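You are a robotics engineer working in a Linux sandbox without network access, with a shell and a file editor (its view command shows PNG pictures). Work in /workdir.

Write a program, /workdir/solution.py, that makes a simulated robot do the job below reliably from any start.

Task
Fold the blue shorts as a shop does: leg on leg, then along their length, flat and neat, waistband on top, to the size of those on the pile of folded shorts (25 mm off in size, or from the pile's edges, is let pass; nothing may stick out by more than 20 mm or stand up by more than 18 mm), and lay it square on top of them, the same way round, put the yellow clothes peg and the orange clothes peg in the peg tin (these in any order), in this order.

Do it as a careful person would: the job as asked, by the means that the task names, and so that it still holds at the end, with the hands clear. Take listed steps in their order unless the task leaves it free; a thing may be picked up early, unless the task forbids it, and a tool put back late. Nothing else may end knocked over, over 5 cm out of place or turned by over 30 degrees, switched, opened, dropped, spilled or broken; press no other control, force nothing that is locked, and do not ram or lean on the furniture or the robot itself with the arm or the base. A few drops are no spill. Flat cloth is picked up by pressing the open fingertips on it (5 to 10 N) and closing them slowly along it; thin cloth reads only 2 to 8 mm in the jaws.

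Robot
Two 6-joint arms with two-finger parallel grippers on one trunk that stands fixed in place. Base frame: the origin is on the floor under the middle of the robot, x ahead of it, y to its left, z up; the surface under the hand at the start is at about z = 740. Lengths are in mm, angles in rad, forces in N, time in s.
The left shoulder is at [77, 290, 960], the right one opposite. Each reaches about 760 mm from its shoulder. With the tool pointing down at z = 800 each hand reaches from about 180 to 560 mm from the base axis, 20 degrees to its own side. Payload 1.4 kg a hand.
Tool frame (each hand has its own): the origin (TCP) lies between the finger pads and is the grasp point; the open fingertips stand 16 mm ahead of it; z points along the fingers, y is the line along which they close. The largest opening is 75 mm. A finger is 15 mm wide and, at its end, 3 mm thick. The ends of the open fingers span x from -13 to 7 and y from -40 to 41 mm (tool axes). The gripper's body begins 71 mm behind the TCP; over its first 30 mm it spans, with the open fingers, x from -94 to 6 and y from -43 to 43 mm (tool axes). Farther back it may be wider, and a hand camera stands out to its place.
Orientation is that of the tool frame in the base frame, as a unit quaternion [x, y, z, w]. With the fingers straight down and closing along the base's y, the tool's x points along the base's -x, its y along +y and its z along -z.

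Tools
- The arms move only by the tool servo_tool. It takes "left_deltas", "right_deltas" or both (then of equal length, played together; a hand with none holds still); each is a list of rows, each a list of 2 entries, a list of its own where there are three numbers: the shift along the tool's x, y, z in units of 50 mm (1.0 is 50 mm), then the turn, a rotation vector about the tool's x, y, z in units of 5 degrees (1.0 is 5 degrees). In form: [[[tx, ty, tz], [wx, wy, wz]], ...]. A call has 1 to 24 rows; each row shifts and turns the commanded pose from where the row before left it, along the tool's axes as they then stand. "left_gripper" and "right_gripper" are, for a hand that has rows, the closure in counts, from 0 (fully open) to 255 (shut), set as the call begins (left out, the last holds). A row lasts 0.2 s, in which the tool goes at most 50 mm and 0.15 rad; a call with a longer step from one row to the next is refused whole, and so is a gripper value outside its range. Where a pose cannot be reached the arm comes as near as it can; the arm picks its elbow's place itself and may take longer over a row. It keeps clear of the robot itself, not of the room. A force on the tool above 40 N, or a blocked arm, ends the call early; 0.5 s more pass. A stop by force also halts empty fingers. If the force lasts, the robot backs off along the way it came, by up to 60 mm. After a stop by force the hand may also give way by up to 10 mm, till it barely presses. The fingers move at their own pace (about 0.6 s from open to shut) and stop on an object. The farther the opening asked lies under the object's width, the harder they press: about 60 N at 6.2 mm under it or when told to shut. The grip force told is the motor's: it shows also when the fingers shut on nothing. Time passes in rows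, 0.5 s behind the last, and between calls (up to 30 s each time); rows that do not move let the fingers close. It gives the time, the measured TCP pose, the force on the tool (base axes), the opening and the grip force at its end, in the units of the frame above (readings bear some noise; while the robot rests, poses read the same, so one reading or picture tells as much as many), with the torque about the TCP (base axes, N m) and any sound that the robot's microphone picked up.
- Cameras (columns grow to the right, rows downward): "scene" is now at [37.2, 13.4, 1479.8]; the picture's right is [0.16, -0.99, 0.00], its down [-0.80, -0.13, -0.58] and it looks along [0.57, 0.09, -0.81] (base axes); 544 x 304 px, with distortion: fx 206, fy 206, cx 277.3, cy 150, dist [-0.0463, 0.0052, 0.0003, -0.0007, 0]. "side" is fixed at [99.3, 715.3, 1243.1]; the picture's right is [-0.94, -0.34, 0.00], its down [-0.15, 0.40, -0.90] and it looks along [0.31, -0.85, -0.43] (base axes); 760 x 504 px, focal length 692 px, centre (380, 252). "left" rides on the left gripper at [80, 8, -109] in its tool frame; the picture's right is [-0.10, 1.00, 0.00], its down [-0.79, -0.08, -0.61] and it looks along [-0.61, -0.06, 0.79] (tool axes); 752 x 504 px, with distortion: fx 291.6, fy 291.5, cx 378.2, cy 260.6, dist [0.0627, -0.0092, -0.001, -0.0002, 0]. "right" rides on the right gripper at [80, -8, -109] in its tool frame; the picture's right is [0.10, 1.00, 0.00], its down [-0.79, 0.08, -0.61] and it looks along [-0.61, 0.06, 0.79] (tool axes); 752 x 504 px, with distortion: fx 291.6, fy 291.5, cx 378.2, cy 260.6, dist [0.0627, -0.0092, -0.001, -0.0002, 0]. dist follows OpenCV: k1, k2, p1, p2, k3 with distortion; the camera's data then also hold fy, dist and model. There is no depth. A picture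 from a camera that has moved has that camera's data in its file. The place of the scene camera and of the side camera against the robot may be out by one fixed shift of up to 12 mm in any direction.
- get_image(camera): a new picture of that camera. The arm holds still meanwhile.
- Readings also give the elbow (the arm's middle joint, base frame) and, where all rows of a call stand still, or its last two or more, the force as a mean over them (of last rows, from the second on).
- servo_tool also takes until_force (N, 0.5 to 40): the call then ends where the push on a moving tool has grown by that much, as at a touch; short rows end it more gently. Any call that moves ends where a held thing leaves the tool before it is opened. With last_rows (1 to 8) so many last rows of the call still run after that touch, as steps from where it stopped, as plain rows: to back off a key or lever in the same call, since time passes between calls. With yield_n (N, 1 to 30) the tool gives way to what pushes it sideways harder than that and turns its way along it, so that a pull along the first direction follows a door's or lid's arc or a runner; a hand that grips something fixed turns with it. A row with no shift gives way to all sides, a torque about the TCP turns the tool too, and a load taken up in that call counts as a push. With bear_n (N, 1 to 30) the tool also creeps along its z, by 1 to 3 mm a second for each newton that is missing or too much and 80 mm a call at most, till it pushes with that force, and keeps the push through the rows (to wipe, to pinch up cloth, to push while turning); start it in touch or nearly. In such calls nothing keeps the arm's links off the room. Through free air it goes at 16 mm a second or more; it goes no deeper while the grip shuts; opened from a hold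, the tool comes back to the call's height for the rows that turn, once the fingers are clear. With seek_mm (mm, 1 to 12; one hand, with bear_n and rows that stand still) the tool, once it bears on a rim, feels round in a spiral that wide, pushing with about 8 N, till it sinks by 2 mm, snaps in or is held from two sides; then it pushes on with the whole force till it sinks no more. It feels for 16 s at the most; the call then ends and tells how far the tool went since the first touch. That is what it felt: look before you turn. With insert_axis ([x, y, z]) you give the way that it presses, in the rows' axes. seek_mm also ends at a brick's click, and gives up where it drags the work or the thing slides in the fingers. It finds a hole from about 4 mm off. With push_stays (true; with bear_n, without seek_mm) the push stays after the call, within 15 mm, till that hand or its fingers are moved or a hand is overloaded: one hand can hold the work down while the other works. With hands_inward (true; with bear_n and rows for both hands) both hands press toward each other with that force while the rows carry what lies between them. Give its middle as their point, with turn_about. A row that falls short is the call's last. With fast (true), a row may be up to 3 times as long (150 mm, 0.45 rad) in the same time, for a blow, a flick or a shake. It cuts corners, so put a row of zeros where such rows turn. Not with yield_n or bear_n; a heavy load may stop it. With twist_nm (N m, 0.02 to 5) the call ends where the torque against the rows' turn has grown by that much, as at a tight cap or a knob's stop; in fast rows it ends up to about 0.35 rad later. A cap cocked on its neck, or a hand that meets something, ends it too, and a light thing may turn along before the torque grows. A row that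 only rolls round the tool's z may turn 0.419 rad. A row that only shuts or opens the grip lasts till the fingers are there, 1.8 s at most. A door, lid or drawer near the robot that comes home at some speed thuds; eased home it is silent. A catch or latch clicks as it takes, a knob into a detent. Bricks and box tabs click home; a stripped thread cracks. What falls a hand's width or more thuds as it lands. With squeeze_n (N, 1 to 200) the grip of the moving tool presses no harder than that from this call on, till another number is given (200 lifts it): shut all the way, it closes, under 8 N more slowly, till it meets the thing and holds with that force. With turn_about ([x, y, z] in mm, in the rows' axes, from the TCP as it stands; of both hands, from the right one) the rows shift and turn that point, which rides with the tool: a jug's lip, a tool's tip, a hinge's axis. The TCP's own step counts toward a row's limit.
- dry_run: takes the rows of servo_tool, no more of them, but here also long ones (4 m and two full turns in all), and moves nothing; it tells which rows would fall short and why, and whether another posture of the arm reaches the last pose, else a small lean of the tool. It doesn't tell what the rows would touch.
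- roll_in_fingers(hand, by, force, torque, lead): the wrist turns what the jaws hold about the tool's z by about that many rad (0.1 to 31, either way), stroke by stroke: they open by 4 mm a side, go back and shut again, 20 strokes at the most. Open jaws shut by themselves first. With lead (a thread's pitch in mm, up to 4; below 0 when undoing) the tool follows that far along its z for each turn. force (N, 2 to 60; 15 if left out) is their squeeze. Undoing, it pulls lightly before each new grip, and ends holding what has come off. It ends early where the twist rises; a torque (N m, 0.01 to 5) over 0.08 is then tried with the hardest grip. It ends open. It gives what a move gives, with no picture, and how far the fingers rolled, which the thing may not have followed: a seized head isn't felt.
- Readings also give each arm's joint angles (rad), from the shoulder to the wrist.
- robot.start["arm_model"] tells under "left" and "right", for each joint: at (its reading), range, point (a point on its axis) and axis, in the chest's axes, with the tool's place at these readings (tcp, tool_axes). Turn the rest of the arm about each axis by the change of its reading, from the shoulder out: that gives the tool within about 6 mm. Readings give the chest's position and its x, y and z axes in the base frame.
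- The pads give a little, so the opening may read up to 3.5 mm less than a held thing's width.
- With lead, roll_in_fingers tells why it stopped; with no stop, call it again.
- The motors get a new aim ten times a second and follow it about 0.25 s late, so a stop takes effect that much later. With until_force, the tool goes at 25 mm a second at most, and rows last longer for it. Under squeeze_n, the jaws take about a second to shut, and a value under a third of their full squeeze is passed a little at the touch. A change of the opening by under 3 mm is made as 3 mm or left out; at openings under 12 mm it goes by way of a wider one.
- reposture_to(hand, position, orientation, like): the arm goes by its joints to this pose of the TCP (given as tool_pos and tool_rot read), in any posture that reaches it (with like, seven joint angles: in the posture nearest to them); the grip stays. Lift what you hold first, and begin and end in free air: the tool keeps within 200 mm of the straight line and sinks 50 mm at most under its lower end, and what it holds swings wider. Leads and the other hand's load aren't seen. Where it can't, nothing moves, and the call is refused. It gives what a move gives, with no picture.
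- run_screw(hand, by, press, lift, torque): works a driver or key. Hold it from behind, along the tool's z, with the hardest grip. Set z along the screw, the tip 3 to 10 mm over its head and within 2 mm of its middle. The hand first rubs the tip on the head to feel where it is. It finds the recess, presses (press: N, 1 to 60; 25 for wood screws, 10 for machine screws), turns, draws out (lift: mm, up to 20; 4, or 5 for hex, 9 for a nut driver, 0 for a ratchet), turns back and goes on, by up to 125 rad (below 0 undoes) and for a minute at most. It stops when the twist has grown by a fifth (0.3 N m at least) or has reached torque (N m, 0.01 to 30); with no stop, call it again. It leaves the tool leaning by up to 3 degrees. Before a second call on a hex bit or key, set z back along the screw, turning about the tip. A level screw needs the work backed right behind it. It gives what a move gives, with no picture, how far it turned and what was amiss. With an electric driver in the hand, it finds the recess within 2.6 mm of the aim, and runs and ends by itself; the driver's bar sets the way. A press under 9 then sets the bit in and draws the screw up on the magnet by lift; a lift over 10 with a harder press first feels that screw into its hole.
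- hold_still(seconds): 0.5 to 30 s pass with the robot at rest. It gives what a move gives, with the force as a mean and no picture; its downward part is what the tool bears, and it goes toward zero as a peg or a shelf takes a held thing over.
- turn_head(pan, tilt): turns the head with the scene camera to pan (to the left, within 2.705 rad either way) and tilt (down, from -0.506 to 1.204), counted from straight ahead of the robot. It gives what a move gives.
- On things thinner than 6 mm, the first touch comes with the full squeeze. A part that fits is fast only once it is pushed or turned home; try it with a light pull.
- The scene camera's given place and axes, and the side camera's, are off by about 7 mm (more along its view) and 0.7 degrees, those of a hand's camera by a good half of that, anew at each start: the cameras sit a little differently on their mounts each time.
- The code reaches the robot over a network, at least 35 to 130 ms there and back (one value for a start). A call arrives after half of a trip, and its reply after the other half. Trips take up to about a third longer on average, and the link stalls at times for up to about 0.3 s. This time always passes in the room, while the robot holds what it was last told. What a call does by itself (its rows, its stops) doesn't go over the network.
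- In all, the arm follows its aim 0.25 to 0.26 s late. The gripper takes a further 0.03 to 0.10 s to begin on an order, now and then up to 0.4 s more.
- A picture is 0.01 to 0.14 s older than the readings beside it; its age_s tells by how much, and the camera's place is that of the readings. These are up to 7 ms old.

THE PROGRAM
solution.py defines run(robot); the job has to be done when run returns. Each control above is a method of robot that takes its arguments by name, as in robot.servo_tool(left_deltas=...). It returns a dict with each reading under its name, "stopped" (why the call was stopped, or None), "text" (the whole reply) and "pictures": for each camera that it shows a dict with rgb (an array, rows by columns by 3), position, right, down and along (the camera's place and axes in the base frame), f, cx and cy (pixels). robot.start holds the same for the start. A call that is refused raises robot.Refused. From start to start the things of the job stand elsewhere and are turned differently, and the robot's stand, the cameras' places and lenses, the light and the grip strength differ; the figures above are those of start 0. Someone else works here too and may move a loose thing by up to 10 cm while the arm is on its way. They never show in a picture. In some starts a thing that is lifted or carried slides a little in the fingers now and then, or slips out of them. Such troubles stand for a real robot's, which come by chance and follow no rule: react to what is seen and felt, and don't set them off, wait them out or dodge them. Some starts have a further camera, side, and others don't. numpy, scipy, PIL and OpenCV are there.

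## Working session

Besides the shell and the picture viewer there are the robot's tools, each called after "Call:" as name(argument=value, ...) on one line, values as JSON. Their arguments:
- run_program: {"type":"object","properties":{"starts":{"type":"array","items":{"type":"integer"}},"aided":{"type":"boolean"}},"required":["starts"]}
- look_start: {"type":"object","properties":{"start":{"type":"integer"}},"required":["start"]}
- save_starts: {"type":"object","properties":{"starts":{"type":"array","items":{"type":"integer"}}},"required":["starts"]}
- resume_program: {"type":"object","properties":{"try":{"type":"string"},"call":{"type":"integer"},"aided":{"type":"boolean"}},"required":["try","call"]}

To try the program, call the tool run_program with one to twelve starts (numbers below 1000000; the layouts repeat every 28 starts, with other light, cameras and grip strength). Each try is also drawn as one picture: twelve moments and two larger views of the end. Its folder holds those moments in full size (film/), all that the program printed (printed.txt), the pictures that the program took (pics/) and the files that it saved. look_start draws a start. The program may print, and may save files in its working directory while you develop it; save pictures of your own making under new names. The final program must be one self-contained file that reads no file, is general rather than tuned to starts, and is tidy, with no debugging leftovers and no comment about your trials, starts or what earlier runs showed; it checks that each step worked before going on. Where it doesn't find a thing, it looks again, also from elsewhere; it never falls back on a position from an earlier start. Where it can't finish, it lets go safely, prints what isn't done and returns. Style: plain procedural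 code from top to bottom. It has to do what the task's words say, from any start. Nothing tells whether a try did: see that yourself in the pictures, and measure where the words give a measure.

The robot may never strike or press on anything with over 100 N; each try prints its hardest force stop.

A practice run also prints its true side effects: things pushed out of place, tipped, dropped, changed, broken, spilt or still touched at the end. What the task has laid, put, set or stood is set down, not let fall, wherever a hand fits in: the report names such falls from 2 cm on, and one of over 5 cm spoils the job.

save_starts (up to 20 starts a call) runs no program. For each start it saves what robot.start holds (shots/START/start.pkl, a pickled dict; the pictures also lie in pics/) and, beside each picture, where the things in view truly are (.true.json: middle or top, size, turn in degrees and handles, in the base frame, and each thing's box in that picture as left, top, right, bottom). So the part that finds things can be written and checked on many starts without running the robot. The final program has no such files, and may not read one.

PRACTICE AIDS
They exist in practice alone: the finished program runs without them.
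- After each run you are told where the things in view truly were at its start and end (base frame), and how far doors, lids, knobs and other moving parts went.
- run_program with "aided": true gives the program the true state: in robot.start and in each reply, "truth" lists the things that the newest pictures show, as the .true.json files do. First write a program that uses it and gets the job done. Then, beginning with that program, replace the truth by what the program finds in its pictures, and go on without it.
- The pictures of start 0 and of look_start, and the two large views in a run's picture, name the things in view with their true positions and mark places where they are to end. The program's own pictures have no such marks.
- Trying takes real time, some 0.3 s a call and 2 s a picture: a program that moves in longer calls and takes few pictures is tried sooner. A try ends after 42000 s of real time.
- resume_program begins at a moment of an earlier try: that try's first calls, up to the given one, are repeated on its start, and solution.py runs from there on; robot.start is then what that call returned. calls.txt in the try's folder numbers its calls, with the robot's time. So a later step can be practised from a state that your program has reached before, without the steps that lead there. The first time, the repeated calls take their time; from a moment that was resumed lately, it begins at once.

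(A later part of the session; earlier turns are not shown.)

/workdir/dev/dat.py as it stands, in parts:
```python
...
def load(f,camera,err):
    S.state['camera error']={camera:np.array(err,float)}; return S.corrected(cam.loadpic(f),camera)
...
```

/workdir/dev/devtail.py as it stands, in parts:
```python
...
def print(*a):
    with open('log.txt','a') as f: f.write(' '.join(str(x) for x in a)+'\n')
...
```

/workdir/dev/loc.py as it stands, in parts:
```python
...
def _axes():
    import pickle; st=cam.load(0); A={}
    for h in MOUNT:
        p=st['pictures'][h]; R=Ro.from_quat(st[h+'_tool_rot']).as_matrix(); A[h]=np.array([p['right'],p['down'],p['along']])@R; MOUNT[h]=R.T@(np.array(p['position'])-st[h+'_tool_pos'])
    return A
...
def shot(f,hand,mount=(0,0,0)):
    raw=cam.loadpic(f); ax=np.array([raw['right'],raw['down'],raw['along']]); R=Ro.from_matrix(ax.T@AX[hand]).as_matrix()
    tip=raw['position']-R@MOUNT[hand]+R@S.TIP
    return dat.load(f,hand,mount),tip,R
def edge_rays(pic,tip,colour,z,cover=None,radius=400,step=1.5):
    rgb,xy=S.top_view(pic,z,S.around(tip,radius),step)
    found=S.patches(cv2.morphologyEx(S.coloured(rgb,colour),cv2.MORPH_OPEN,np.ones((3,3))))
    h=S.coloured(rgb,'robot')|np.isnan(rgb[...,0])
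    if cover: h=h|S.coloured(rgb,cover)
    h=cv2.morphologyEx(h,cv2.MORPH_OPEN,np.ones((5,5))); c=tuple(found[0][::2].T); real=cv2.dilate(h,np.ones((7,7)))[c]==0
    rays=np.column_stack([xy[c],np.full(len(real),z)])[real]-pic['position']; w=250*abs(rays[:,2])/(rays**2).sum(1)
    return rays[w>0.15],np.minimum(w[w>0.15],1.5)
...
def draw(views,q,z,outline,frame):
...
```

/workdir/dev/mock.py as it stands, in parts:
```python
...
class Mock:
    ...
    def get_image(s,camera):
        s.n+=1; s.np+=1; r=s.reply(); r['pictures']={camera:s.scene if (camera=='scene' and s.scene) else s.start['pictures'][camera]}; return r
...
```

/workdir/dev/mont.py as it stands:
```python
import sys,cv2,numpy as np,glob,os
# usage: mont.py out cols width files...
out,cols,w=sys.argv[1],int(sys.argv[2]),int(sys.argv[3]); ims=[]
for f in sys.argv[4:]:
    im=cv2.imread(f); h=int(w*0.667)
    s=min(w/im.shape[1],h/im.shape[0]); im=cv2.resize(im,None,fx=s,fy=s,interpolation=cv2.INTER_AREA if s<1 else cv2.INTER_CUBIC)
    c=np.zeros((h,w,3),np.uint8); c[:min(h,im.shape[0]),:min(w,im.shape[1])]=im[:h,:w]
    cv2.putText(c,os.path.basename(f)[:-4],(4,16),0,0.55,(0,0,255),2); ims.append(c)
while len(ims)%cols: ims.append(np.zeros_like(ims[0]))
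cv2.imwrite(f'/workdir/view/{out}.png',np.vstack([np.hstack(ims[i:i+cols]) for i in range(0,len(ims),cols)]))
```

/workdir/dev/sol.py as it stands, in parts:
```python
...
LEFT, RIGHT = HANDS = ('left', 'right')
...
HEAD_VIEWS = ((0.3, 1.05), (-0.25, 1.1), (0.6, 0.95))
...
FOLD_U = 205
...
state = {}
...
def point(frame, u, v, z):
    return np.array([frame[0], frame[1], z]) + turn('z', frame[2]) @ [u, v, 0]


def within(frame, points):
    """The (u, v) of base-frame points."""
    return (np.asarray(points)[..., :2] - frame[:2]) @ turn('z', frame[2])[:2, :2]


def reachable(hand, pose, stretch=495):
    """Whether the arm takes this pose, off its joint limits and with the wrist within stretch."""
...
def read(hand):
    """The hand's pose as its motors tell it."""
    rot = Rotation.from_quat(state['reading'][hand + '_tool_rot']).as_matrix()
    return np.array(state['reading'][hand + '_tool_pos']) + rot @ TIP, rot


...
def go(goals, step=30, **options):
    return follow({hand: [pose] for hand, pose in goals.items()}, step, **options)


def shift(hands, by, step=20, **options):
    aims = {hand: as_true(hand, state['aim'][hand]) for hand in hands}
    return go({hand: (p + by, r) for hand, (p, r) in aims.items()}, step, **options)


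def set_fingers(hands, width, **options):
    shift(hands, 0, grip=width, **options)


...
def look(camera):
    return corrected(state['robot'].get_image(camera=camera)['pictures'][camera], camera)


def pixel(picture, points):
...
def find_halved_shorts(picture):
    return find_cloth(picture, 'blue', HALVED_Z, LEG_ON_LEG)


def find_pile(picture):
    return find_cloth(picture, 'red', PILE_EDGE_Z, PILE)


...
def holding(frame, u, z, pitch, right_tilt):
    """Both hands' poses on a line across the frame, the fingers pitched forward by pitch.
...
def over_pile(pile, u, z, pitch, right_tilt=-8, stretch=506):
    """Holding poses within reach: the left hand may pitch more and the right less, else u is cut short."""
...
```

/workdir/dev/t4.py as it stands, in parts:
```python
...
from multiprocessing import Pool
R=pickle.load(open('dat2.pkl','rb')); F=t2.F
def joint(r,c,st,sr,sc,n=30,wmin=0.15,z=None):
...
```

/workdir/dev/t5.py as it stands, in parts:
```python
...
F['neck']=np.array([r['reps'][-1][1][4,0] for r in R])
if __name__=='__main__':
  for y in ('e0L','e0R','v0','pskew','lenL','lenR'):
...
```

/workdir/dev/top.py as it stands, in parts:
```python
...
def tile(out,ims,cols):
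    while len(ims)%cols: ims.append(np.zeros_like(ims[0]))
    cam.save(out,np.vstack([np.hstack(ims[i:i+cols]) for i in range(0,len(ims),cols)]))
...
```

```bash
cd /workdir/dev; cat > t7.py <<'E'
import pickle,numpy as np,cv2,loc,sol as S,top,cam
R=pickle.load(open('dat.pkl','rb')); r=[x for x in R if x['s']==581][0]; ims=[]
pic,_,_=loc.shot(r['pics']['leftred'],'left'); pile=r['pile']
S.state['grips']={'left':-25,'right':-242}
for u,v,z,pitch in ((20,-25,890,50),(20,70,890,50),(60,90,870,50),(20,60,830,50),(80,120,850,50),(20,-25,820,50)):
    tip,rot=S.holding(pile,u,z,pitch,0)['left']; tip=S.point(pile,u,v,z)
    p=dict(pic,position=tip-rot@S.TIP+rot@loc.MOUNT['left'],axes=loc.AX['left']@rot.T)
    im=np.where((pic['rgb'].max(-1)<75)[...,None],60,200).astype(np.uint8).repeat(3,-1)
    o=np.array(S.PILE,float); pts=np.vstack([np.linspace(a,b,12) for a,b in zip(o,np.roll(o,-1,0))])
    for (a,b),px in zip(pts,S.pixel(p,np.array([S.point(pile,a,b,766) for a,b in pts]))): cv2.circle(im,tuple(map(int,px)),3,(255,0,0) if b>-6 else (0,0,255) if a<3 else (0,160,0),-1)
    cv2.putText(im,str((u,v,z,pitch))+str(S.within(pile,p['position']).round())+' %.0f'%p['position'][2],(5,480),0,0.8,(255,0,255),2); ims.append(cv2.resize(im,None,fx=0.6,fy=0.6))
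top.tile('b1',ims,3)
E
python3 t7.py
```

```text
(no output)
```

View /workdir/view/b1.png

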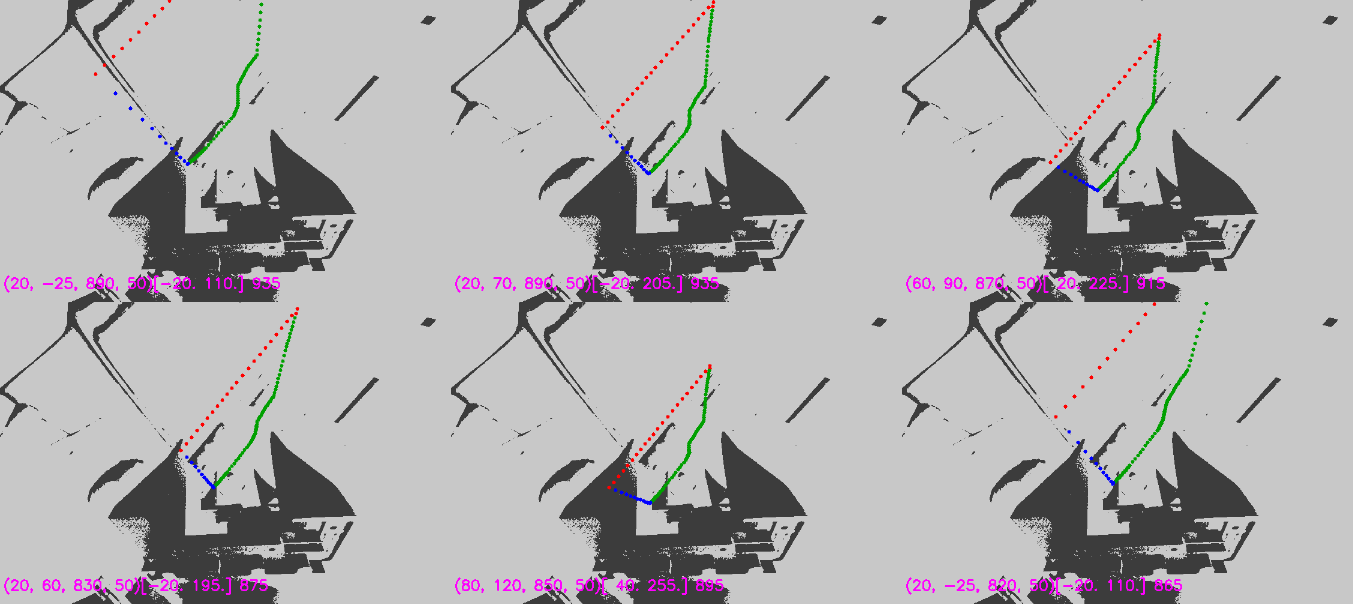

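```bash
cd /workdir/dev; python3 - <<'E'
import pickle,re
R=pickle.load(open('dat.pkl','rb')); K={}
for r in R:
    if r['run']=='034' and r['s'] in (569,571,581,598,561):
        L=[l.split() for l in open(f"/workdir/runs/034_start{r['s']}/calls.txt")]
        k=[i for i in range(20,60) if L[i][3]=='get_image' and L[i+1][3]=='get_image'][0]-1
        print(r['s'],L[k],L[k+1]); K[float(L[k][1])]=(r['err'].tolist(),r['mount'].tolist())
open('h2.py','w').write(f'''
K={K}
def run(robot):
    err,mount=K[min(K,key=lambda t:abs(t-robot.start['time_s']))]
    state.update({{'robot': robot, 'reading': robot.start, 'head': HEAD_VIEWS[0],
                  'camera error': dict(scene=np.array(err),left=np.array(mount),right=np.zeros(3)),
                  'hand error': {{hand: (np.zeros(3), np.eye(3)) for hand in HANDS}}}})
    state['aim'] = {{hand: read(hand) for hand in HANDS}}
    pic=look('scene'); pile=find_pile(pic)[0]; frame,_,edge=find_halved_shorts(pic)
    local = within(frame, edge)
    fold = np.median(local[(abs(local[:, 0] - 225) < 25) & (local[:, 1] > -100), 1])
    frame = np.array([*point(frame, 0, fold, 0)[:2], frame[2]])
    state['grips'] = {{LEFT: -25, RIGHT: -242}}; state['sag'] = {{hand: np.zeros(3) for hand in HANDS}}
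    def shots(poses,width,step=100):
        go(poses,step,grip=width); set_fingers(HANDS,width)
        for h in HANDS: robot.get_image(camera=h)
    P=over_pile(pile,20,890,50,0); P2=dict(P); P2[LEFT]=(P[LEFT][0]+[0,65,0],P[LEFT][1]); P2[RIGHT]=(P[RIGHT][0]+[-40,0,-20],P[RIGHT][1])
    shots(P2,10); shots(P,10); shots(over_pile(pile,20,815,50,0),10,30)
    go(P,100)
    tilt = next((t for t in (15, 20, 25, 30) if reachable(RIGHT, holding(frame, FOLD_U, 835, 0, t)[RIGHT])), 35)
    for z in (900,835,785): shots(holding(frame, FOLD_U, z, 0, tilt),75,100 if z>850 else 30)
''')
E
cat sol.py h2.py > ../solution.py
```

```text
561 ['42', '57.4', 's', 'servo_tool'] ['43', '57.5', 's', 'get_image']
569 ['42', '55.2', 's', 'servo_tool'] ['43', '55.3', 's', 'get_image']
571 ['43', '50.3', 's', 'servo_tool'] ['44', '50.4', 's', 'get_image']
581 ['42', '53.5', 's', 'servo_tool'] ['43', '53.6', 's', 'get_image']
598 ['42', '51.4', 's', 'servo_tool'] ['43', '51.5', 's', 'get_image']
```

Call:
resume_program(try="034_start569", call=42)

```text
start 569: the program ran to its end; ended at 71 s after 26 calls; force stops 0; side effects: none; picture: runs/040_start569/film.png
truly, at the start (base frame, mm): blue shorts middle [453.0, 210.0, 743.0], its own corners (two of the hem, then the upper outer ends) [[215.0, -107.0, 746.0], [215.0, 527.0, 746.0], [695.0, 408.0, 747.0], [694.0, 15.0, 750.0]], the middle of its top edge [695.0, 210.0, 743.0], 100% lying open; yellow clothes peg middle [256.0, -135.0, 748.0], turned -13.0 degrees; peg tin top [344.0, -357.0, 744.0], turned -104.0 degrees; orange clothes peg middle [363.0, -168.0, 748.0], turned 34.0 degrees; peg tin middle [344.0, -357.0, 765.0], turned -104.0 degrees; red stopper middle [343.0, -495.0, 785.0], turned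 -90.0 degrees; folded red shorts middle [614.0, -248.0, 764.0], turned -88.0 degrees; folded beige shorts middle [607.0, -243.0, 748.0], turned -90.0 degrees; green stopper middle [395.0, -495.0, 785.0], turned -90.0 degrees; mustard lid middle [456.0, -495.0, 774.0], turned -90.0 degrees
truly, at the end (base frame, mm): blue shorts middle [432.0, 65.0, 745.0], its own corners (two of the hem, then the upper outer ends) [[191.0, -109.0, 743.0], [197.0, -89.0, 765.0], [669.0, 10.0, 756.0], [673.0, 1.0, 748.0]], the middle of its top edge [674.0, 193.0, 750.0], 51% lying open; yellow clothes peg middle [256.0, -135.0, 748.0], turned -13.0 degrees; peg tin top [344.0, -357.0, 744.0], turned -104.0 degrees; orange clothes peg middle [363.0, -168.0, 748.0], turned 34.0 degrees; folded beige shorts middle [607.0, -243.0, 748.0], turned -90.0 degrees; folded red shorts middle [614.0, -248.0, 764.0], turned -88.0 degrees; peg tin middle [344.0, -357.0, 765.0], turned -104.0 degrees
```

Call:
resume_program(try="034_start571", call=43)

```text
start 571: the program ran to its end; ended at 65 s after 26 calls; force stops 0; side effects: none; picture: runs/041_start571/film.png
truly, at the start (base frame, mm): blue shorts middle [553.0, 160.0, 743.0], its own corners (two of the hem, then the upper outer ends) [[315.0, -157.0, 746.0], [315.0, 477.0, 746.0], [795.0, 358.0, 747.0], [794.0, -35.0, 750.0]], the middle of its top edge [795.0, 160.0, 743.0], 100% lying open; yellow clothes peg middle [382.0, -192.0, 748.0], turned -15.0 degrees; peg tin top [405.0, -388.0, 744.0], turned -102.0 degrees; orange clothes peg middle [402.0, -269.0, 748.0], turned 25.0 degrees; red stopper middle [443.0, -545.0, 785.0], turned -90.0 degrees; mustard pot middle [435.0, -655.0,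 762.0], turned -90.0 degrees; green stopper middle [495.0, -545.0, 785.0], turned -90.0 degrees; blue liner middle [435.0, -735.0, 767.0], turned -90.0 degrees; peg tin middle [405.0, -388.0, 765.0], turned -102.0 degrees; mustard lid middle [556.0, -545.0, 774.0], turned -90.0 degrees; cruet post middle [615.0, -545.0, 806.0], turned -90.0 degrees; gallery plate middle [575.0, -682.0, 748.0], turned -90.0 degrees
truly, at the end (base frame, mm): blue shorts middle [544.0, 4.0, 745.0], its own corners (two of the hem, then the upper outer ends) [[311.0, -163.0, 742.0], [327.0, -189.0, 759.0], [785.0, -47.0, 754.0], [788.0, -35.0, 747.0]], the middle of its top edge [777.0, 142.0, 763.0], 52% lying open; yellow clothes peg middle [383.0, -199.0, 748.0], turned -6.0 degrees; orange clothes peg middle [402.0, -269.0, 748.0], turned 25.0 degrees; folded beige shorts middle [653.0, -332.0, 748.0], turned -95.0 degrees; folded red shorts middle [659.0, -338.0, 764.0], turned -93.0 degrees; peg tin middle [405.0, -388.0, 765.0], turned -102.0 degrees; green stopper middle [495.0, -545.0, 785.0], turned -90.0 degrees; mustard lid middle [556.0, -545.0, 774.0], turned -90.0 degrees; red stopper middle [443.0, -545.0, 785.0], turned -90.0 degrees; cruet post middle [615.0, -545.0, 806.0], turned -90.0 degrees
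```

Call:
resume_program(try="034_start581", call=42)

```text
start 581: the program ran to its end; ended at 68 s after 26 calls; force stops 0; side effects: none; picture: runs/042_start581/film.png
truly, at the start (base frame, mm): blue shorts middle [553.0, 210.0, 743.0], its own corners (two of the hem, then the upper outer ends) [[315.0, -107.0, 746.0], [315.0, 527.0, 746.0], [795.0, 408.0, 747.0], [794.0, 15.0, 750.0]], the middle of its top edge [795.0, 210.0, 743.0], 100% lying open; yellow clothes peg middle [351.0, -143.0, 748.0], turned 14.0 degrees; peg tin top [353.0, -331.0, 744.0], turned -83.0 degrees; orange clothes peg middle [392.0, -205.0, 748.0], turned -17.0 degrees; peg tin middle [353.0, -331.0, 765.0], turned -83.0 degrees; folded red shorts middle [611.0, -267.0, 764.0], turned -88.0 degrees; red stopper middle [443.0, -495.0, 785.0], turned -90.0 degrees; folded beige shorts middle [604.0, -262.0, 748.0], turned -90.0 degrees; green stopper middle [495.0, -495.0, 785.0], turned -90.0 degrees
truly, at the end (base frame, mm): blue shorts middle [530.0, 49.0, 745.0], its own corners (two of the hem, then the upper outer ends) [[291.0, -116.0, 742.0], [297.0, -131.0, 758.0], [768.0, -15.0, 754.0], [772.0, -2.0, 747.0]], the middle of its top edge [771.0, 176.0, 760.0], 52% lying open; yellow clothes peg middle [352.0, -146.0, 748.0], turned 10.0 degrees; peg tin top [353.0, -331.0, 744.0], turned -83.0 degrees; orange clothes peg middle [392.0, -205.0, 748.0], turned -17.0 degrees; folded beige shorts middle [604.0, -262.0, 748.0], turned -90.0 degrees; folded red shorts middle [611.0, -267.0, 764.0], turned -88.0 degrees; peg tin middle [353.0, -331.0, 765.0], turned -83.0 degrees; green stopper middle [495.0, -495.0, 785.0], turned -90.0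 degrees; red stopper middle [443.0, -495.0, 785.0], turned -90.0 degrees; mustard lid middle [556.0, -495.0, 774.0], turned -90.0 degrees
```

Call:
resume_program(try="034_start598", call=42)

```text
start 598: the program ran to its end; ended at 67 s after 26 calls; force stops 0; side effects: none; picture: runs/043_start598/film.png
truly, at the start (base frame, mm): blue shorts middle [553.0, 160.0, 743.0], its own corners (two of the hem, then the upper outer ends) [[315.0, -157.0, 746.0], [315.0, 477.0, 746.0], [795.0, 358.0, 747.0], [794.0, -35.0, 750.0]], the middle of its top edge [795.0, 160.0, 743.0], 100% lying open; yellow clothes peg middle [377.0, -183.0, 748.0], turned 7.0 degrees; peg tin top [443.0, -288.0, 744.0], turned -108.0 degrees; orange clothes peg middle [320.0, -256.0, 748.0], turned 3.0 degrees; peg tin middle [443.0, -288.0, 765.0], turned -108.0 degrees
truly, at the end (base frame, mm): blue shorts middle [517.0, -6.0, 745.0], its own corners (two of the hem, then the upper outer ends) [[282.0, -168.0, 742.0], [276.0, -179.0, 756.0], [746.0, -81.0, 742.0], [764.0, -54.0, 747.0]], the middle of its top edge [758.0, 110.0, 765.0], 52% lying open; yellow clothes peg middle [379.0, -194.0, 748.0], turned 6.0 degrees; peg tin top [443.0, -288.0, 744.0], turned -108.0 degrees; orange clothes peg middle [320.0, -256.0, 748.0], turned 3.0 degrees; peg tin middle [443.0, -288.0, 765.0], turned -108.0 degrees; folded beige shorts middle [677.0, -300.0, 748.0], turned -89.0 degrees; folded red shorts middle [683.0, -305.0, 764.0], turned -87.0 degrees; green stopper middle [495.0, -545.0, 785.0], turned -90.0 degrees; red stopper middle [443.0, -545.0, 785.0], turned -90.0 degrees; mustard lid middle [556.0, -545.0, 774.0], turned -90.0 degrees
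```

```bash
cd /workdir; ls runs | tail -5; for d in 040_start569 041_start571 042_start581 043_start598; do ls runs/$d/pics/*.png | xargs -n1 basename | tr '\n' ' '; echo; done; cd dev; python3 mont.py b1 4 380 $(ls ../runs/040_start569/pics/*_left.png | tail -6) $(ls ../runs/040_start569/pics/*_right.png | tail -6)
```

```text
039_start581
040_start569
041_start571
042_start581
043_start598
053_scene.png 056_left.png 057_right.png 061_left.png 062_right.png 065_left.png 066_right.png 071_left.png 072_right.png 075_left.png 076_right.png 079_left.png 080_right.png 
053_scene.png 056_left.png 057_right.png 061_left.png 062_right.png 065_left.png 066_right.png 071_left.png 072_right.png 075_left.png 076_right.png 079_left.png 080_right.png 
052_scene.png 055_left.png 056_right.png 060_left.png 061_right.png 064_left.png 065_right.png 070_left.png 071_right.png 074_left.png 075_right.png 078_left.png 079_right.png 
052_scene.png 055_left.png 056_right.png 060_left.png 061_right.png 064_left.png 065_right.png 070_left.png 071_right.png 074_left.png 075_right.png 078_left.png 079_right.png 
```

View /workdir/view/b1.png

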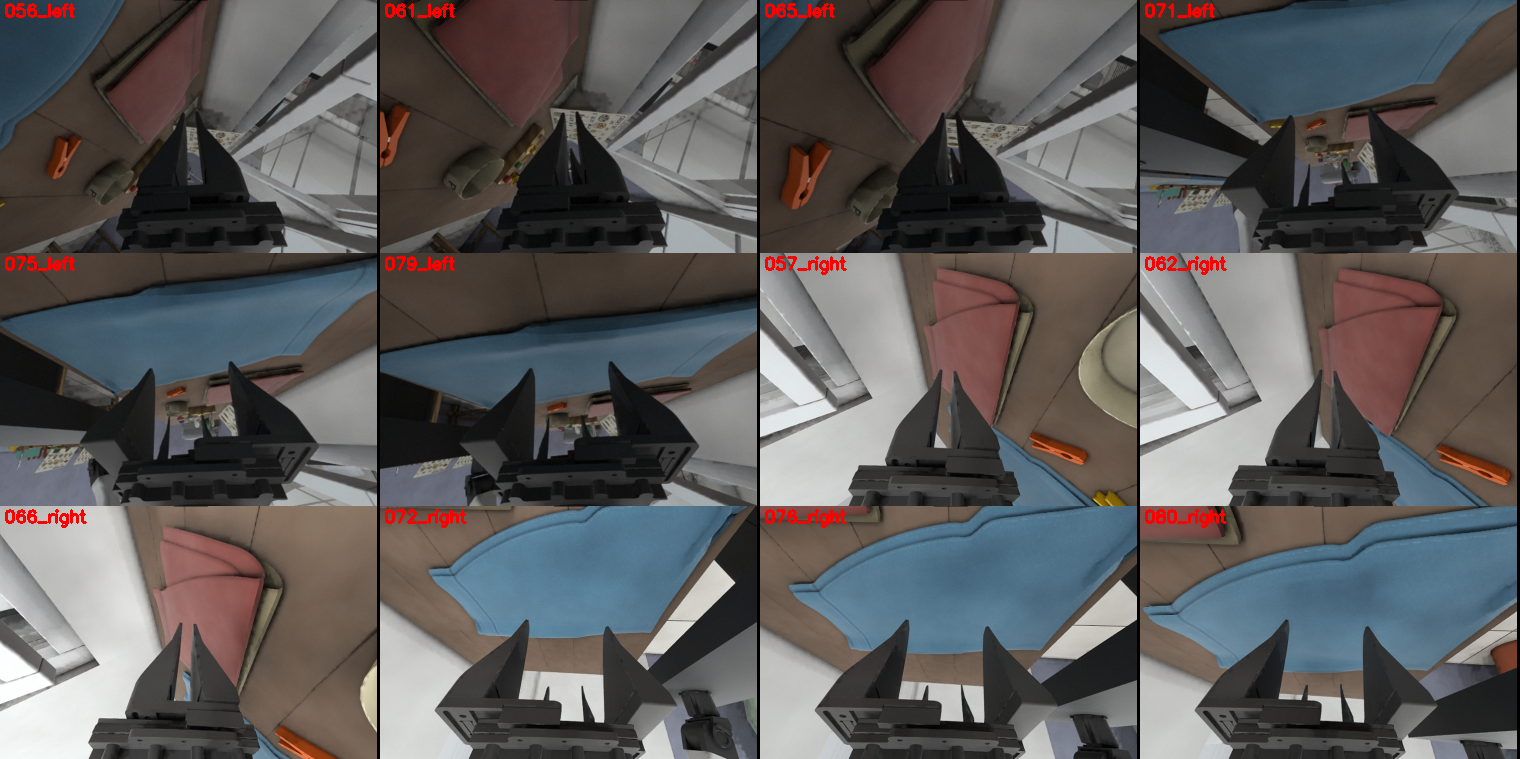

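```bash
cd /workdir/dev; cat > t8.py <<'E'
import pickle,glob,sys,numpy as np,cv2,loc,dat,sol as S,top
np.set_printoptions(precision=1,suppress=True,linewidth=220,formatter={'float':lambda x:'%5.1f'%x})
R=pickle.load(open('dat2.pkl','rb')); D={}
for run,s in (('040',569),('041',571),('042',581),('043',598)):
    r=[x for x in R if x['s']==s][0]; D[s]=dict(r=r)
    for h in S.HANDS:
        fs=sorted(glob.glob(f'/workdir/runs/{run}_start{s}/pics/*_{h}.png')); V=[]
        for k,f in enumerate(fs):
            p,t,R_=loc.shot(f,h,r['mount'] if h=='left' else (0,0,0)); V.append((p,t,R_,*loc.edge_rays(p,t,*(('red',766) if k<3 else ('blue',748)))))
        D[s][h]=V
def steep(v,m):
    p,t,R_,rays,w=v; k=np.nonzero(abs(rays[:,2])/np.linalg.norm(rays,axis=1)>m)[0][::2]; return p,t,R_,rays[k],w[k]
if __name__=='__main__':
  for s,d in D.items():
    r=d['r']
    for h in S.HANDS:
        print(s,h,'old',r['E'][h+'red'])
        for m in (0.2,0.45):
            out=[]
            for idx in ((0,1,2),(1,2),(0,2)):
                q,g=loc.fit([steep(d[h][i],m) for i in idx],766,S.PILE,r['pile'],np.array((10,10,10,3,3,3))); out.append(f'{idx} {q} {min(g):.1f}')
            print('   ',m,*out)
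E
time OMP_NUM_THREADS=1 python3 t8.py
```

```text
569 left old [  1.0   7.0  32.0  -2.0  -3.2  -6.3]
    0.2 (0, 1, 2) [ -9.8  16.1  51.1  -2.3  -1.0  -3.6] 0.5 (1, 2) [-12.1  15.2  49.7  -2.9  -1.3  -3.1] 0.6 (0, 2) [-17.5  15.0  50.6  -4.1   0.3  -2.9] 0.6
    0.45 (0, 1, 2) [-10.1  -2.3  27.5  -4.4  -1.8  -4.8] 0.7 (1, 2) [ -8.5  -5.5  23.5  -4.2  -2.8  -4.3] 0.9 (0, 2) [-11.1 -10.4  20.0  -5.9  -0.2  -2.4] 0.7
569 right old [  2.0   2.0   2.0   4.1  -0.6   3.8]
    0.2 (0, 1, 2) [  1.5   0.7  13.4   2.1  -0.5   3.2] 0.6 (1, 2) [  2.5   2.0  10.4   2.6  -0.2   2.8] 0.7 (0, 2) [ -0.6  -1.7  20.5   0.8  -1.0   3.5] 0.6
    0.45 (0, 1, 2) [  1.5   0.7  13.4   2.1  -0.5   3.2] 0.6 (1, 2) [  2.5   2.0  10.4   2.6  -0.2   2.8] 0.7 (0, 2) [ -0.6  -1.7  20.5   0.8  -1.0   3.5] 0.6
571 left old [  4.0  28.0 -12.0   2.3   0.9   0.2]
    0.2 (0, 1, 2) [ 10.8  43.6  36.8   8.9   5.7  -0.6] 0.3 (1, 2) [  8.5  42.2  36.8   7.9   5.6  -0.4] 0.3 (0, 2) [  0.1  53.8  53.7   8.6   6.8  -6.7] 0.5
    0.45 (0, 1, 2) [  2.9  10.3 -25.1   3.3   2.4   0.6] 1.0 (1, 2) [  3.0   7.1 -27.3   3.9   2.8   1.3] 1.0 (0, 2) [  2.8  14.4 -22.1   2.9   2.6   0.5] 1.0
571 right old [ -3.0   2.0  -1.0   2.3  -1.8  -1.3]
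    0.2 (0, 1, 2) [ -6.4  -3.3  34.7  -3.5  -1.9   0.0] 0.5 (1, 2) [ -3.0   0.1  20.4  -1.6  -1.7  -1.1] 0.5 (0, 2) [ -8.6  -7.0  42.1  -4.3  -3.0  -0.4] 0.4
    0.45 (0, 1, 2) [ -8.2  -8.1  39.4  -4.0  -3.5   0.7] 0.5 (1, 2) [ -2.5   0.1  17.1  -1.1  -2.0  -1.2] 0.6 (0, 2) [-12.4 -18.6  56.2  -5.6  -6.2   1.6] 0.6
581 left old [-13.0  16.0  16.0  -3.8  -0.4   0.4]
    0.2 (0, 1, 2) [-15.1  33.7  48.0  -0.6   2.8   0.4] 0.6 (1, 2) [-15.9  14.9  50.5   0.0   4.1   2.2] 0.6 (0, 2) [-18.7  37.1  49.4  -1.0   2.5  -0.8] 0.7
    0.45 (0, 1, 2) [ -8.4  -1.1   7.9  -1.8   2.7   1.0] 0.8 (1, 2) [ -7.7  -0.6   7.1  -1.7   1.6   0.8] 1.0 (0, 2) [-14.4  10.1  20.7  -2.9   3.9   1.9] 0.8
581 right old [  2.0   2.0 -14.0  -0.1   1.5   0.4]
    0.2 (0, 1, 2) [ -7.0  -7.0  29.8  -6.8   0.5   2.3] 0.5 (1, 2) [ -2.7  -2.1  12.7  -4.4   1.4   1.9] 0.5 (0, 2) [-14.2 -18.0  51.3  -7.8  -2.0   2.8] 0.4
    0.45 (0, 1, 2) [ -1.6  -1.2   8.1  -3.7   1.1   0.8] 0.6 (1, 2) [ -4.1  -3.0   9.2  -1.6   0.2   0.8] 0.6 (0, 2) [-11.9 -17.0  44.4  -7.5  -2.5   2.5] 0.6
598 left old [-15.0  18.0  16.0  -5.1  -4.0  -2.0]
    0.2 (0, 1, 2) [  5.0  43.0 102.2   6.3   2.8  -5.3] 0.2 (1, 2) [  3.6  25.7  -8.7  15.2  17.7  18.6] 0.5 (0, 2) [-32.9  41.2  95.9   0.6   4.8  -5.6] 0.4
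    0.45 (0, 1, 2) [-18.1  27.5  29.6  -3.5  -0.7  -1.7] 0.7 (1, 2) [-12.5  12.5  13.4  -4.1  -3.6  -2.5] 0.7 (0, 2) [-19.6  24.7  27.8  -4.3   0.1  -1.0] 0.8
598 right old [  5.0  16.0   4.0   5.7   0.9   2.0]
    0.2 (0, 1, 2) [ -7.1   8.6  58.8  -1.6  -0.0   3.3] 0.5 (1, 2) [  1.0  15.1  26.1   2.5   0.9   2.8] 0.5 (0, 2) [ -6.7   6.7  63.0  -2.7  -0.7   3.2] 0.5
    0.45 (0, 1, 2) [ -6.7   9.0  57.4  -1.5   0.1   3.3] 0.5 (1, 2) [  1.1  15.2  25.6   2.6   0.9   2.8] 0.6 (0, 2) [ -6.9   5.8  65.6  -3.0  -0.9   3.4] 0.5
real	0m19.915s
user	0m19.033s
sys	0m1.003s
```

```bash
cd /workdir/dev; cat > t9.py <<'E'
from t8 import *
ims=[]
for s,h,m in ((571,'right',0.2),(598,'right',0.2),(598,'left',0.45),(569,'left',0.45)):
    d=D[s]; r=d['r']; V=[steep(d[h][i],m) for i in (0,1,2)]
    q,g=loc.fit(V,766,S.PILE,r['pile'],np.array((10,10,10,3,3,3)))
    ims+=[cv2.resize(i[:340,100:650],None,fx=0.9,fy=0.9) for i in loc.draw(V,q,766,S.PILE,r['pile'])]
top.tile('b1',ims,3)
E
python3 t9.py
```

```text
(no output)
```

View /workdir/view/b1.png

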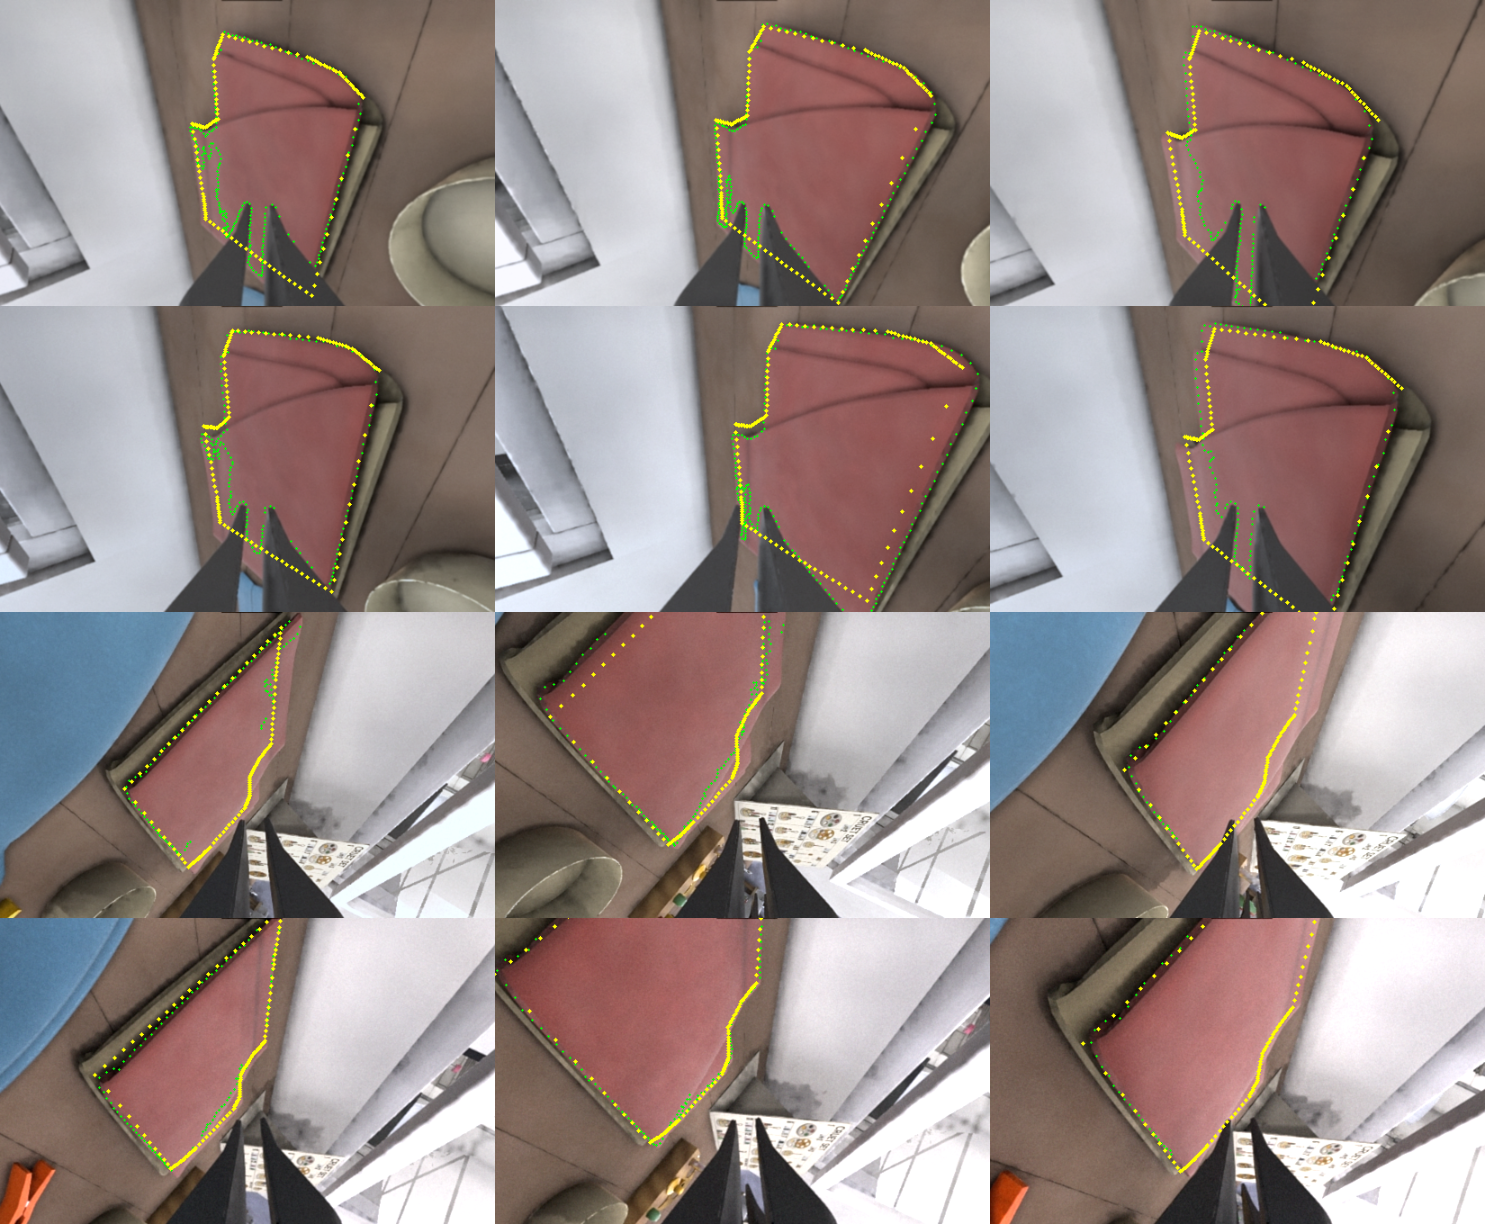

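```bash
cd /workdir/dev; cat > t10.py <<'E'
from t8 import *
from scipy.optimize import least_squares
def clean(v,m,half=5):
    p,t,R_,rays,w=v; e=(p['position']-t)@R_; d=rays@R_; c=e+d*((3-e[0])/np.minimum(d[:,0],-1e-3))[:,None]
    k=(abs(rays[:,2])/np.linalg.norm(rays,axis=1)>m)&~(abs(c[:,1])<half+9+0.8*(2-c[:,2]))|False
    k&=~((c[:,2]<8)&(abs(c[:,1])<half+12)); k=np.nonzero(k)[0][::2]
    return p,t,R_,rays[k],w[k]
def clean2(v,m):
    p,t,R_,rays,w=v; e=(p['position']-t)@R_; n=np.cross([0,1,0],[0,0,10]-e); n*=np.sign(n[2])
    k=(abs(rays[:,2])/np.linalg.norm(rays,axis=1)>m)&((rays@R_)@n>0); k=np.nonzero(k)[0][::2]
    return p,t,R_,rays[k],w[k]
def fit(views,z,outline,frame,prior,n=30):
    gaps=lambda q:[loc.gap(q,v,z,outline,frame) for v in views]
    def mis(q,tol): return np.concatenate([g/np.sqrt(1+(g/tol)**2)*np.sqrt(n/len(g)) for g in gaps(q)]+[q/prior])
    q=np.zeros(6)
    for tol in (30,10,4): q=least_squares(mis,q,args=(tol,),x_scale=[4,4,4,1,1,1],max_nfev=40).x
    return q,[round((g<4).mean(),2) for g in gaps(q)]
if __name__=='__main__':
  for s,d in D.items():
    r=d['r']
    for h in S.HANDS:
        print(s,h,'old',r['E'][h+'red'])
        for m in (0.4,0.55):
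            out=[]
            for idx in ((1,),(1,2),(2,)):
                q,g=fit([clean2(d[h][i],m) for i in idx],766,S.PILE,r['pile'],np.array((8,8,15,3,3,3))); out.append(f'{idx} {q} {min(g):.1f}')
            print('   ',m,*out)
E
time OMP_NUM_THREADS=1 python3 t10.py
```

```text
569 left old [  1.0   7.0  32.0  -2.0  -3.2  -6.3]
    0.4 (1,) [ -2.5   1.9  36.2  -1.8  -2.5  -5.1] 0.9 (1, 2) [-14.5  14.0  47.7  -3.5  -0.9  -3.3] 0.7 (2,) [ 13.2  -9.3  29.1  12.3  12.2  -9.7] 0.6
    0.55 (1,) [  0.3 -12.7  24.4  -0.7   0.3  -4.1] 1.0 (1, 2) [ -6.6 -15.9  15.2  -3.7  -0.5  -2.8] 1.0 (2,) [-11.9 -13.1  21.8  -4.9   3.0   0.5] 1.0
569 right old [  2.0   2.0   2.0   4.1  -0.6   3.8]
    0.4 (1,) [  6.3  -4.3  20.3  -0.1  -0.9   5.2] 0.9 (1, 2) [  2.8   1.9  11.1   2.4   0.2   3.9] 0.8 (2,) [  1.3   1.5  15.2   1.5   0.4   2.5] 0.8
    0.55 (1,) [  3.9   5.0   3.4   3.5   0.5   2.8] 1.0 (1, 2) [  4.3   3.2   7.3   2.6   0.2   3.1] 1.0 (2,) [  2.8   1.4  16.2  -0.5   0.2   1.9] 1.0
571 left old [  4.0  28.0 -12.0   2.3   0.9   0.2]
    0.4 (1,) [ -4.1  16.2 -13.0   1.2   5.0   2.3] 1.0 (1, 2) [ -2.5  22.1 -18.9  -0.7   1.3  -1.4] 0.9 (2,) [ -0.0   6.7 -27.3   4.7   5.6   3.3] 1.0
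    0.55 (1,) [ -1.0   9.7 -24.8   1.8   3.6   1.5] 1.0 (1, 2) [ -7.4  -1.9 -26.8   1.2   9.6   6.2] 1.0 (2,) [ -8.2   0.5  -4.3   7.0   7.5   3.5] 1.0
571 right old [ -3.0   2.0  -1.0   2.3  -1.8  -1.3]
    0.4 (1,) [  0.8  -0.7  18.4  -1.8  -1.5  -0.6] 0.8 (1, 2) [ -0.7   2.4  12.8  -0.5  -0.9  -1.2] 0.8 (2,) [ -0.1   4.1   9.4   0.3  -0.2  -1.9] 0.8
    0.55 (1,) [ -1.7   5.8   2.9   1.5  -0.6  -2.3] 1.0 (1, 2) [ -0.5   2.9  10.9  -0.2  -1.2  -2.0] 0.9 (2,) [ -1.8   2.2  15.7  -1.1  -1.1  -2.6] 0.9
581 left old [-13.0  16.0  16.0  -3.8  -0.4   0.4]
    0.4 (1,) [  1.9  15.3  27.9   1.9   0.4  -2.8] 0.8 (1, 2) [ -7.8   5.7  12.7  -1.4   0.3  -1.2] 0.7 (2,) [ -8.4  -4.4   3.7  -3.1   3.2   1.3] 1.0
    0.55 (1,) [ -6.7  -2.8   1.3  -1.9   1.2   0.6] 1.0 (1, 2) [ -7.3  -4.3   3.8  -1.6   2.4   1.4] 1.0 (2,) [ -8.4  -4.4   3.8  -3.0   3.3   1.5] 1.0
581 right old [  2.0   2.0 -14.0  -0.1   1.5   0.4]
    0.4 (1,) [  6.1  -3.5   4.6  -4.5   1.0   2.1] 0.9 (1, 2) [  1.7   1.9  -0.6  -2.3   2.1   0.5] 0.9 (2,) [ -1.4  -1.7   6.8  -3.4   0.3   1.6] 0.9
    0.55 (1,) [  4.6   2.2  -5.1  -2.5   1.8  -0.4] 1.0 (1, 2) [  3.9   3.4  -6.5  -2.0   2.3  -0.2] 1.0 (2,) [ -4.4  -1.2   9.9  -1.8   1.5   0.0] 1.0
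598 left old [-15.0  18.0  16.0  -5.1  -4.0  -2.0]
    0.4 (1,) [ -4.2  23.9  59.1   2.4   0.7  -2.9] 0.7 (1, 2) [ -4.4 -10.0 136.0  10.8   6.9  -4.8] 0.4 (2,) [ -7.8  -5.0   8.6   1.2   4.0   3.0] 0.5
    0.55 (1,) [ -8.9  -5.8   6.6  -1.4   0.5  -0.4] 1.0 (1, 2) [ -6.5  -7.6   0.7  -1.3  -0.6  -0.6] 1.0 (2,) [ -9.8  -5.3   5.6  -1.8   3.7   2.7] 1.0
598 right old [  5.0  16.0   4.0   5.7   0.9   2.0]
    0.4 (1,) [ 11.0   8.1  36.2  -1.0   0.3   4.2] 0.8 (1, 2) [  4.2  18.7  17.1   3.6   2.1   1.6] 0.7 (2,) [-18.2  -5.6  67.6   2.0  -5.4   6.0] 0.7
    0.55 (1,) [  6.9  16.2  22.0   2.1   1.6   1.9] 0.9 (1, 2) [  4.9  19.7  14.3   3.8   2.1   0.7] 0.9 (2,) [  2.3  15.4  31.7  -0.9   0.6   1.4] 0.9
real	0m12.322s
user	0m11.753s
sys	0m0.835s
```

```bash
cd /workdir; stat -c '%y %n' runs/039*/calls.txt runs/04*/calls.txt | cut -c12-19,36-; grep -A3 dry_run runs/034_start571/calls.txt; for s in 569 571; do sed -n '/^halved/,/^Done/p' runs/034_start$s/log.txt | cut -c1-200; done; cd dev; cat > h1.py <<'E'

def run(robot):
    state.update({'robot': robot, 'reading': robot.start, 'head': None,
                  'camera error': {camera: np.zeros(3) for camera in ('scene', *HANDS)},
                  'hand error': {hand: (np.zeros(3), np.eye(3)) for hand in HANDS}})
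    state['aim'] = {hand: read(hand) for hand in HANDS}
    for h in HANDS+('scene',): robot.get_image(camera=h)
    set_fingers(HANDS, 22)
    for h in HANDS: robot.get_image(camera=h)
    shift(HANDS, np.array([-45, 0, 55]), 15)
    for h in HANDS+('scene',): robot.get_image(camera=h)
E
cat sol.py h1.py > ../solution.py; sed -n 62,74p ../runs/034_start569/calls.txt | tr '\n' ';'; echo; sed -n 66,80p ../runs/034_start571/calls.txt | tr '\n' ';'
```

```text
00:00:00 runs/039_start581/calls.txt
00:00:00 runs/040_start569/calls.txt
00:00:00 runs/041_start571/calls.txt
00:00:00 runs/042_start581/calls.txt
00:00:00 runs/043_start598/calls.txt
65 77.8 s dry_run
66 79.8 s servo_tool
67 81.2 s servo_tool
68 81.2 s get_image
halved [204.6 207.   -1.1] scene err [10.3  5.2  9.4]
    true top 765.0 [[191, -109, 743], [197, -89, 765], [669, 10, 756], [673, 1, 748], [674, 193, 750]]
  locate left red True [ 1.  7. 32.] [-2.  -3.2 -6.3]
  locate right red True [2. 2. 2.] [ 4.1 -0.6  3.8]
  locate left blue True [ 7. -3.  0.] [-5.1 -0.9 -1.3]
  locate right blue True [5. 8. 0.] [1.1 1.  2. ]
press t=66 | l [413 173 746] d=[ 3  0 22] Fz=14 w=74.8 | r [407 -38 746] d=[ 3  9 22] Fz=9 w=75.1
pinch t=72 | l [425 165 745] d=[14 -8 21] Fz=11 w=8.7 | r [410 -34 745] d=[ 7 13 21] Fz=9 w=6.1
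hang t=76 | l [ 393   78 1100] d=[ -9   1 -23] Fz=-5 w=8.1 | r [ 398 -147 1075] d=[ -4  15 -16] Fz=-3 w=5.5
  grips [ -23.1 -246.1]
pile None true [469.6 -94.9   2. ]
sag t=79 | l [ 574 -116 1062] d=[ -7   1 -23] Fz=-1 w=7.5 | r [ 589 -326 1066] d=[ -4  13 -19] Fz=1 w=5.2
   dry every row is in reach
sag t=85 | l [ 516 -127  817] d=[ 7  0 -8] Fz=-3 w=7.0 | r [ 521 -343  811] d=[  1   8 -11] Fz=-3 w=5.2
    REP top 833.0 [[191, -315, 773], [171, -300, 773], [278, -177, 794], [285, -172, 775], [256, 13, 783]]
        box [[50, -305, 818], [198, -307, 782], [256, 13, 783], [15, -28, 807], [121, -143, 787]] 0.29 {}
Laid out: waistband at 270 (least 264), left edge at 14.
sag t=87 | l [ 508 -130  812] d=[13 -5 21] Fz=1 w=7.0 | r [ 505 -346  795] d=[6 2 1] Fz=-2 w=5.2
sag t=88 | l [ 503 -127  808] d=[15 -9 26] Fz=3 w=7.0 | r [ 500 -342  792] d=[6 0 2] Fz=-1 w=5.2
release t=94 | l [ 502 -127  802] d=[ 15 -10  28] Fz=4 w=22.0 | r [ 499 -341  792] d=[ 5 -1  4] Fz=0 w=22.3
    REP top 804.0 [[184, -319, 779], [171, -300, 773], [255, -179, 794], [268, -177, 779], [239, 8, 792]]
        box [[-11, -283, 780], [184, -319, 779], [239, 8, 792], [-13, -29, 788], [104, -144, 782]] 0.31 {}
On the pile: waistband at 253 (least 244), left edge at 8.
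Done: the blue shorts folded square on the pile
halved [300.  125.3   2.2] scene err [-1.6 -9.1 -5.9]
    true top 767.0 [[311, -163, 742], [327, -189, 759], [785, -47, 754], [788, -35, 747], [777, 142, 763]]
  locate left red True [  4.  28. -12.] [2.3 0.9 0.2]
  locate right red True [-3.  2. -1.] [ 2.3 -1.8 -1.3]
  locate left blue True [-17.   2. -11.] [ 0.7  0.9 -4.7]
  locate right blue True [1. 1. 2.] [-0.4  0.7 -2.7]
press t=61 | l [512  97 745] d=[ 6 -3 21] Fz=5 w=75.0 | r [ 518 -114  749] d=[ 6  5 25] Fz=8 w=75.0
pinch t=70 | l [520  91 744] d=[ 13 -10  32] Fz=8 w=7.0 | r [ 521 -110  748] d=[ 9  9 30] Fz=10 w=7.6
hang t=74 | l [ 522   14 1084] d=[-5 -4 -5] Fz=-5 w=6.3 | r [ 506 -221 1073] d=[ -4   9 -15] Fz=2 w=7.4
  grips [ -24. -247.]
pile [ 529.9 -177.6   -3. ] true [ 528.5 -172.9   -3. ]
sag t=76 | l [ 577 -202 1115] d=[  1   2 -18] Fz=-3 w=6.0 | r [ 563 -425 1124] d=[-2  2 -9] Fz=1 w=7.1
   dry every row is in reach
sag t=81 | l [ 566 -206  830] d=[10  0 10] Fz=-2 w=5.0 | r [ 552 -423  812] d=[8 6 1] Fz=-2 w=7.0
    REP top 827.0 [[199, -322, 773], [156, -299, 773], [286, -190, 787], [293, -173, 764], [283, -3, 792]]
        box [[199, -322, 773], [283, 5, 786], [34, -18, 825], [25, -276, 798], [139, -139, 786]] 0.29 {}
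Laid out: waistband at 284 (least 278), left edge at 6.
sag t=83 | l [ 556 -206  803] d=[20 -1 30] Fz=1 w=5.0 | r [ 530 -425  787] d=[11  3  5] Fz=-2 w=7.0
sag t=84 | l [ 552 -205  802] d=[27 -1 35] Fz=2 w=5.0 | r [ 528 -424  786] d=[12  2  5] Fz=-2 w=7.1
release t=86 | l [ 543 -206  799] d=[25 -3 38] Fz=2 w=21.8 | r [ 521 -423  780] d=[5 3 0] Fz=-2 w=22.1
    REP top 803.0 [[183, -325, 779], [156, -300, 773], [268, -196, 790], [278, -179, 775], [272, -10, 794]]
        box [[183, -325, 779], [273, -2, 788], [19, -10, 793], [-10, -275, 785], [126, -140, 782]] 0.31 {}
On the pile: waistband at 272 (least 268), left edge at 2.
Done: the blue shorts folded square on the pile
62 80.6 s dry_run;63 82.4 s servo_tool;64 85.2 s servo_tool;65 85.3 s get_image;66 86.8 s servo_tool;67 87.8 s servo_tool;68 88.7 s servo_tool;69 94.3 s servo_tool;70 95.9 s servo_tool;71 97.1 s servo_tool;72 100.1 s servo_tool;73 100.2 s get_image;74 100.4 s get_image;
66 79.8 s servo_tool;67 81.2 s servo_tool;68 81.2 s get_image;69 82.8 s servo_tool;70 83.8 s servo_tool;71 84.5 s servo_tool;72 85.5 s servo_tool;73 87.1 s servo_tool;74 88.2 s servo_tool;75 91.2 s servo_tool;76 91.3 s get_image;77 91.4 s get_image;78 91.8 s get_image;79 91.9 s get_image;80 93.4 s servo_tool;
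```

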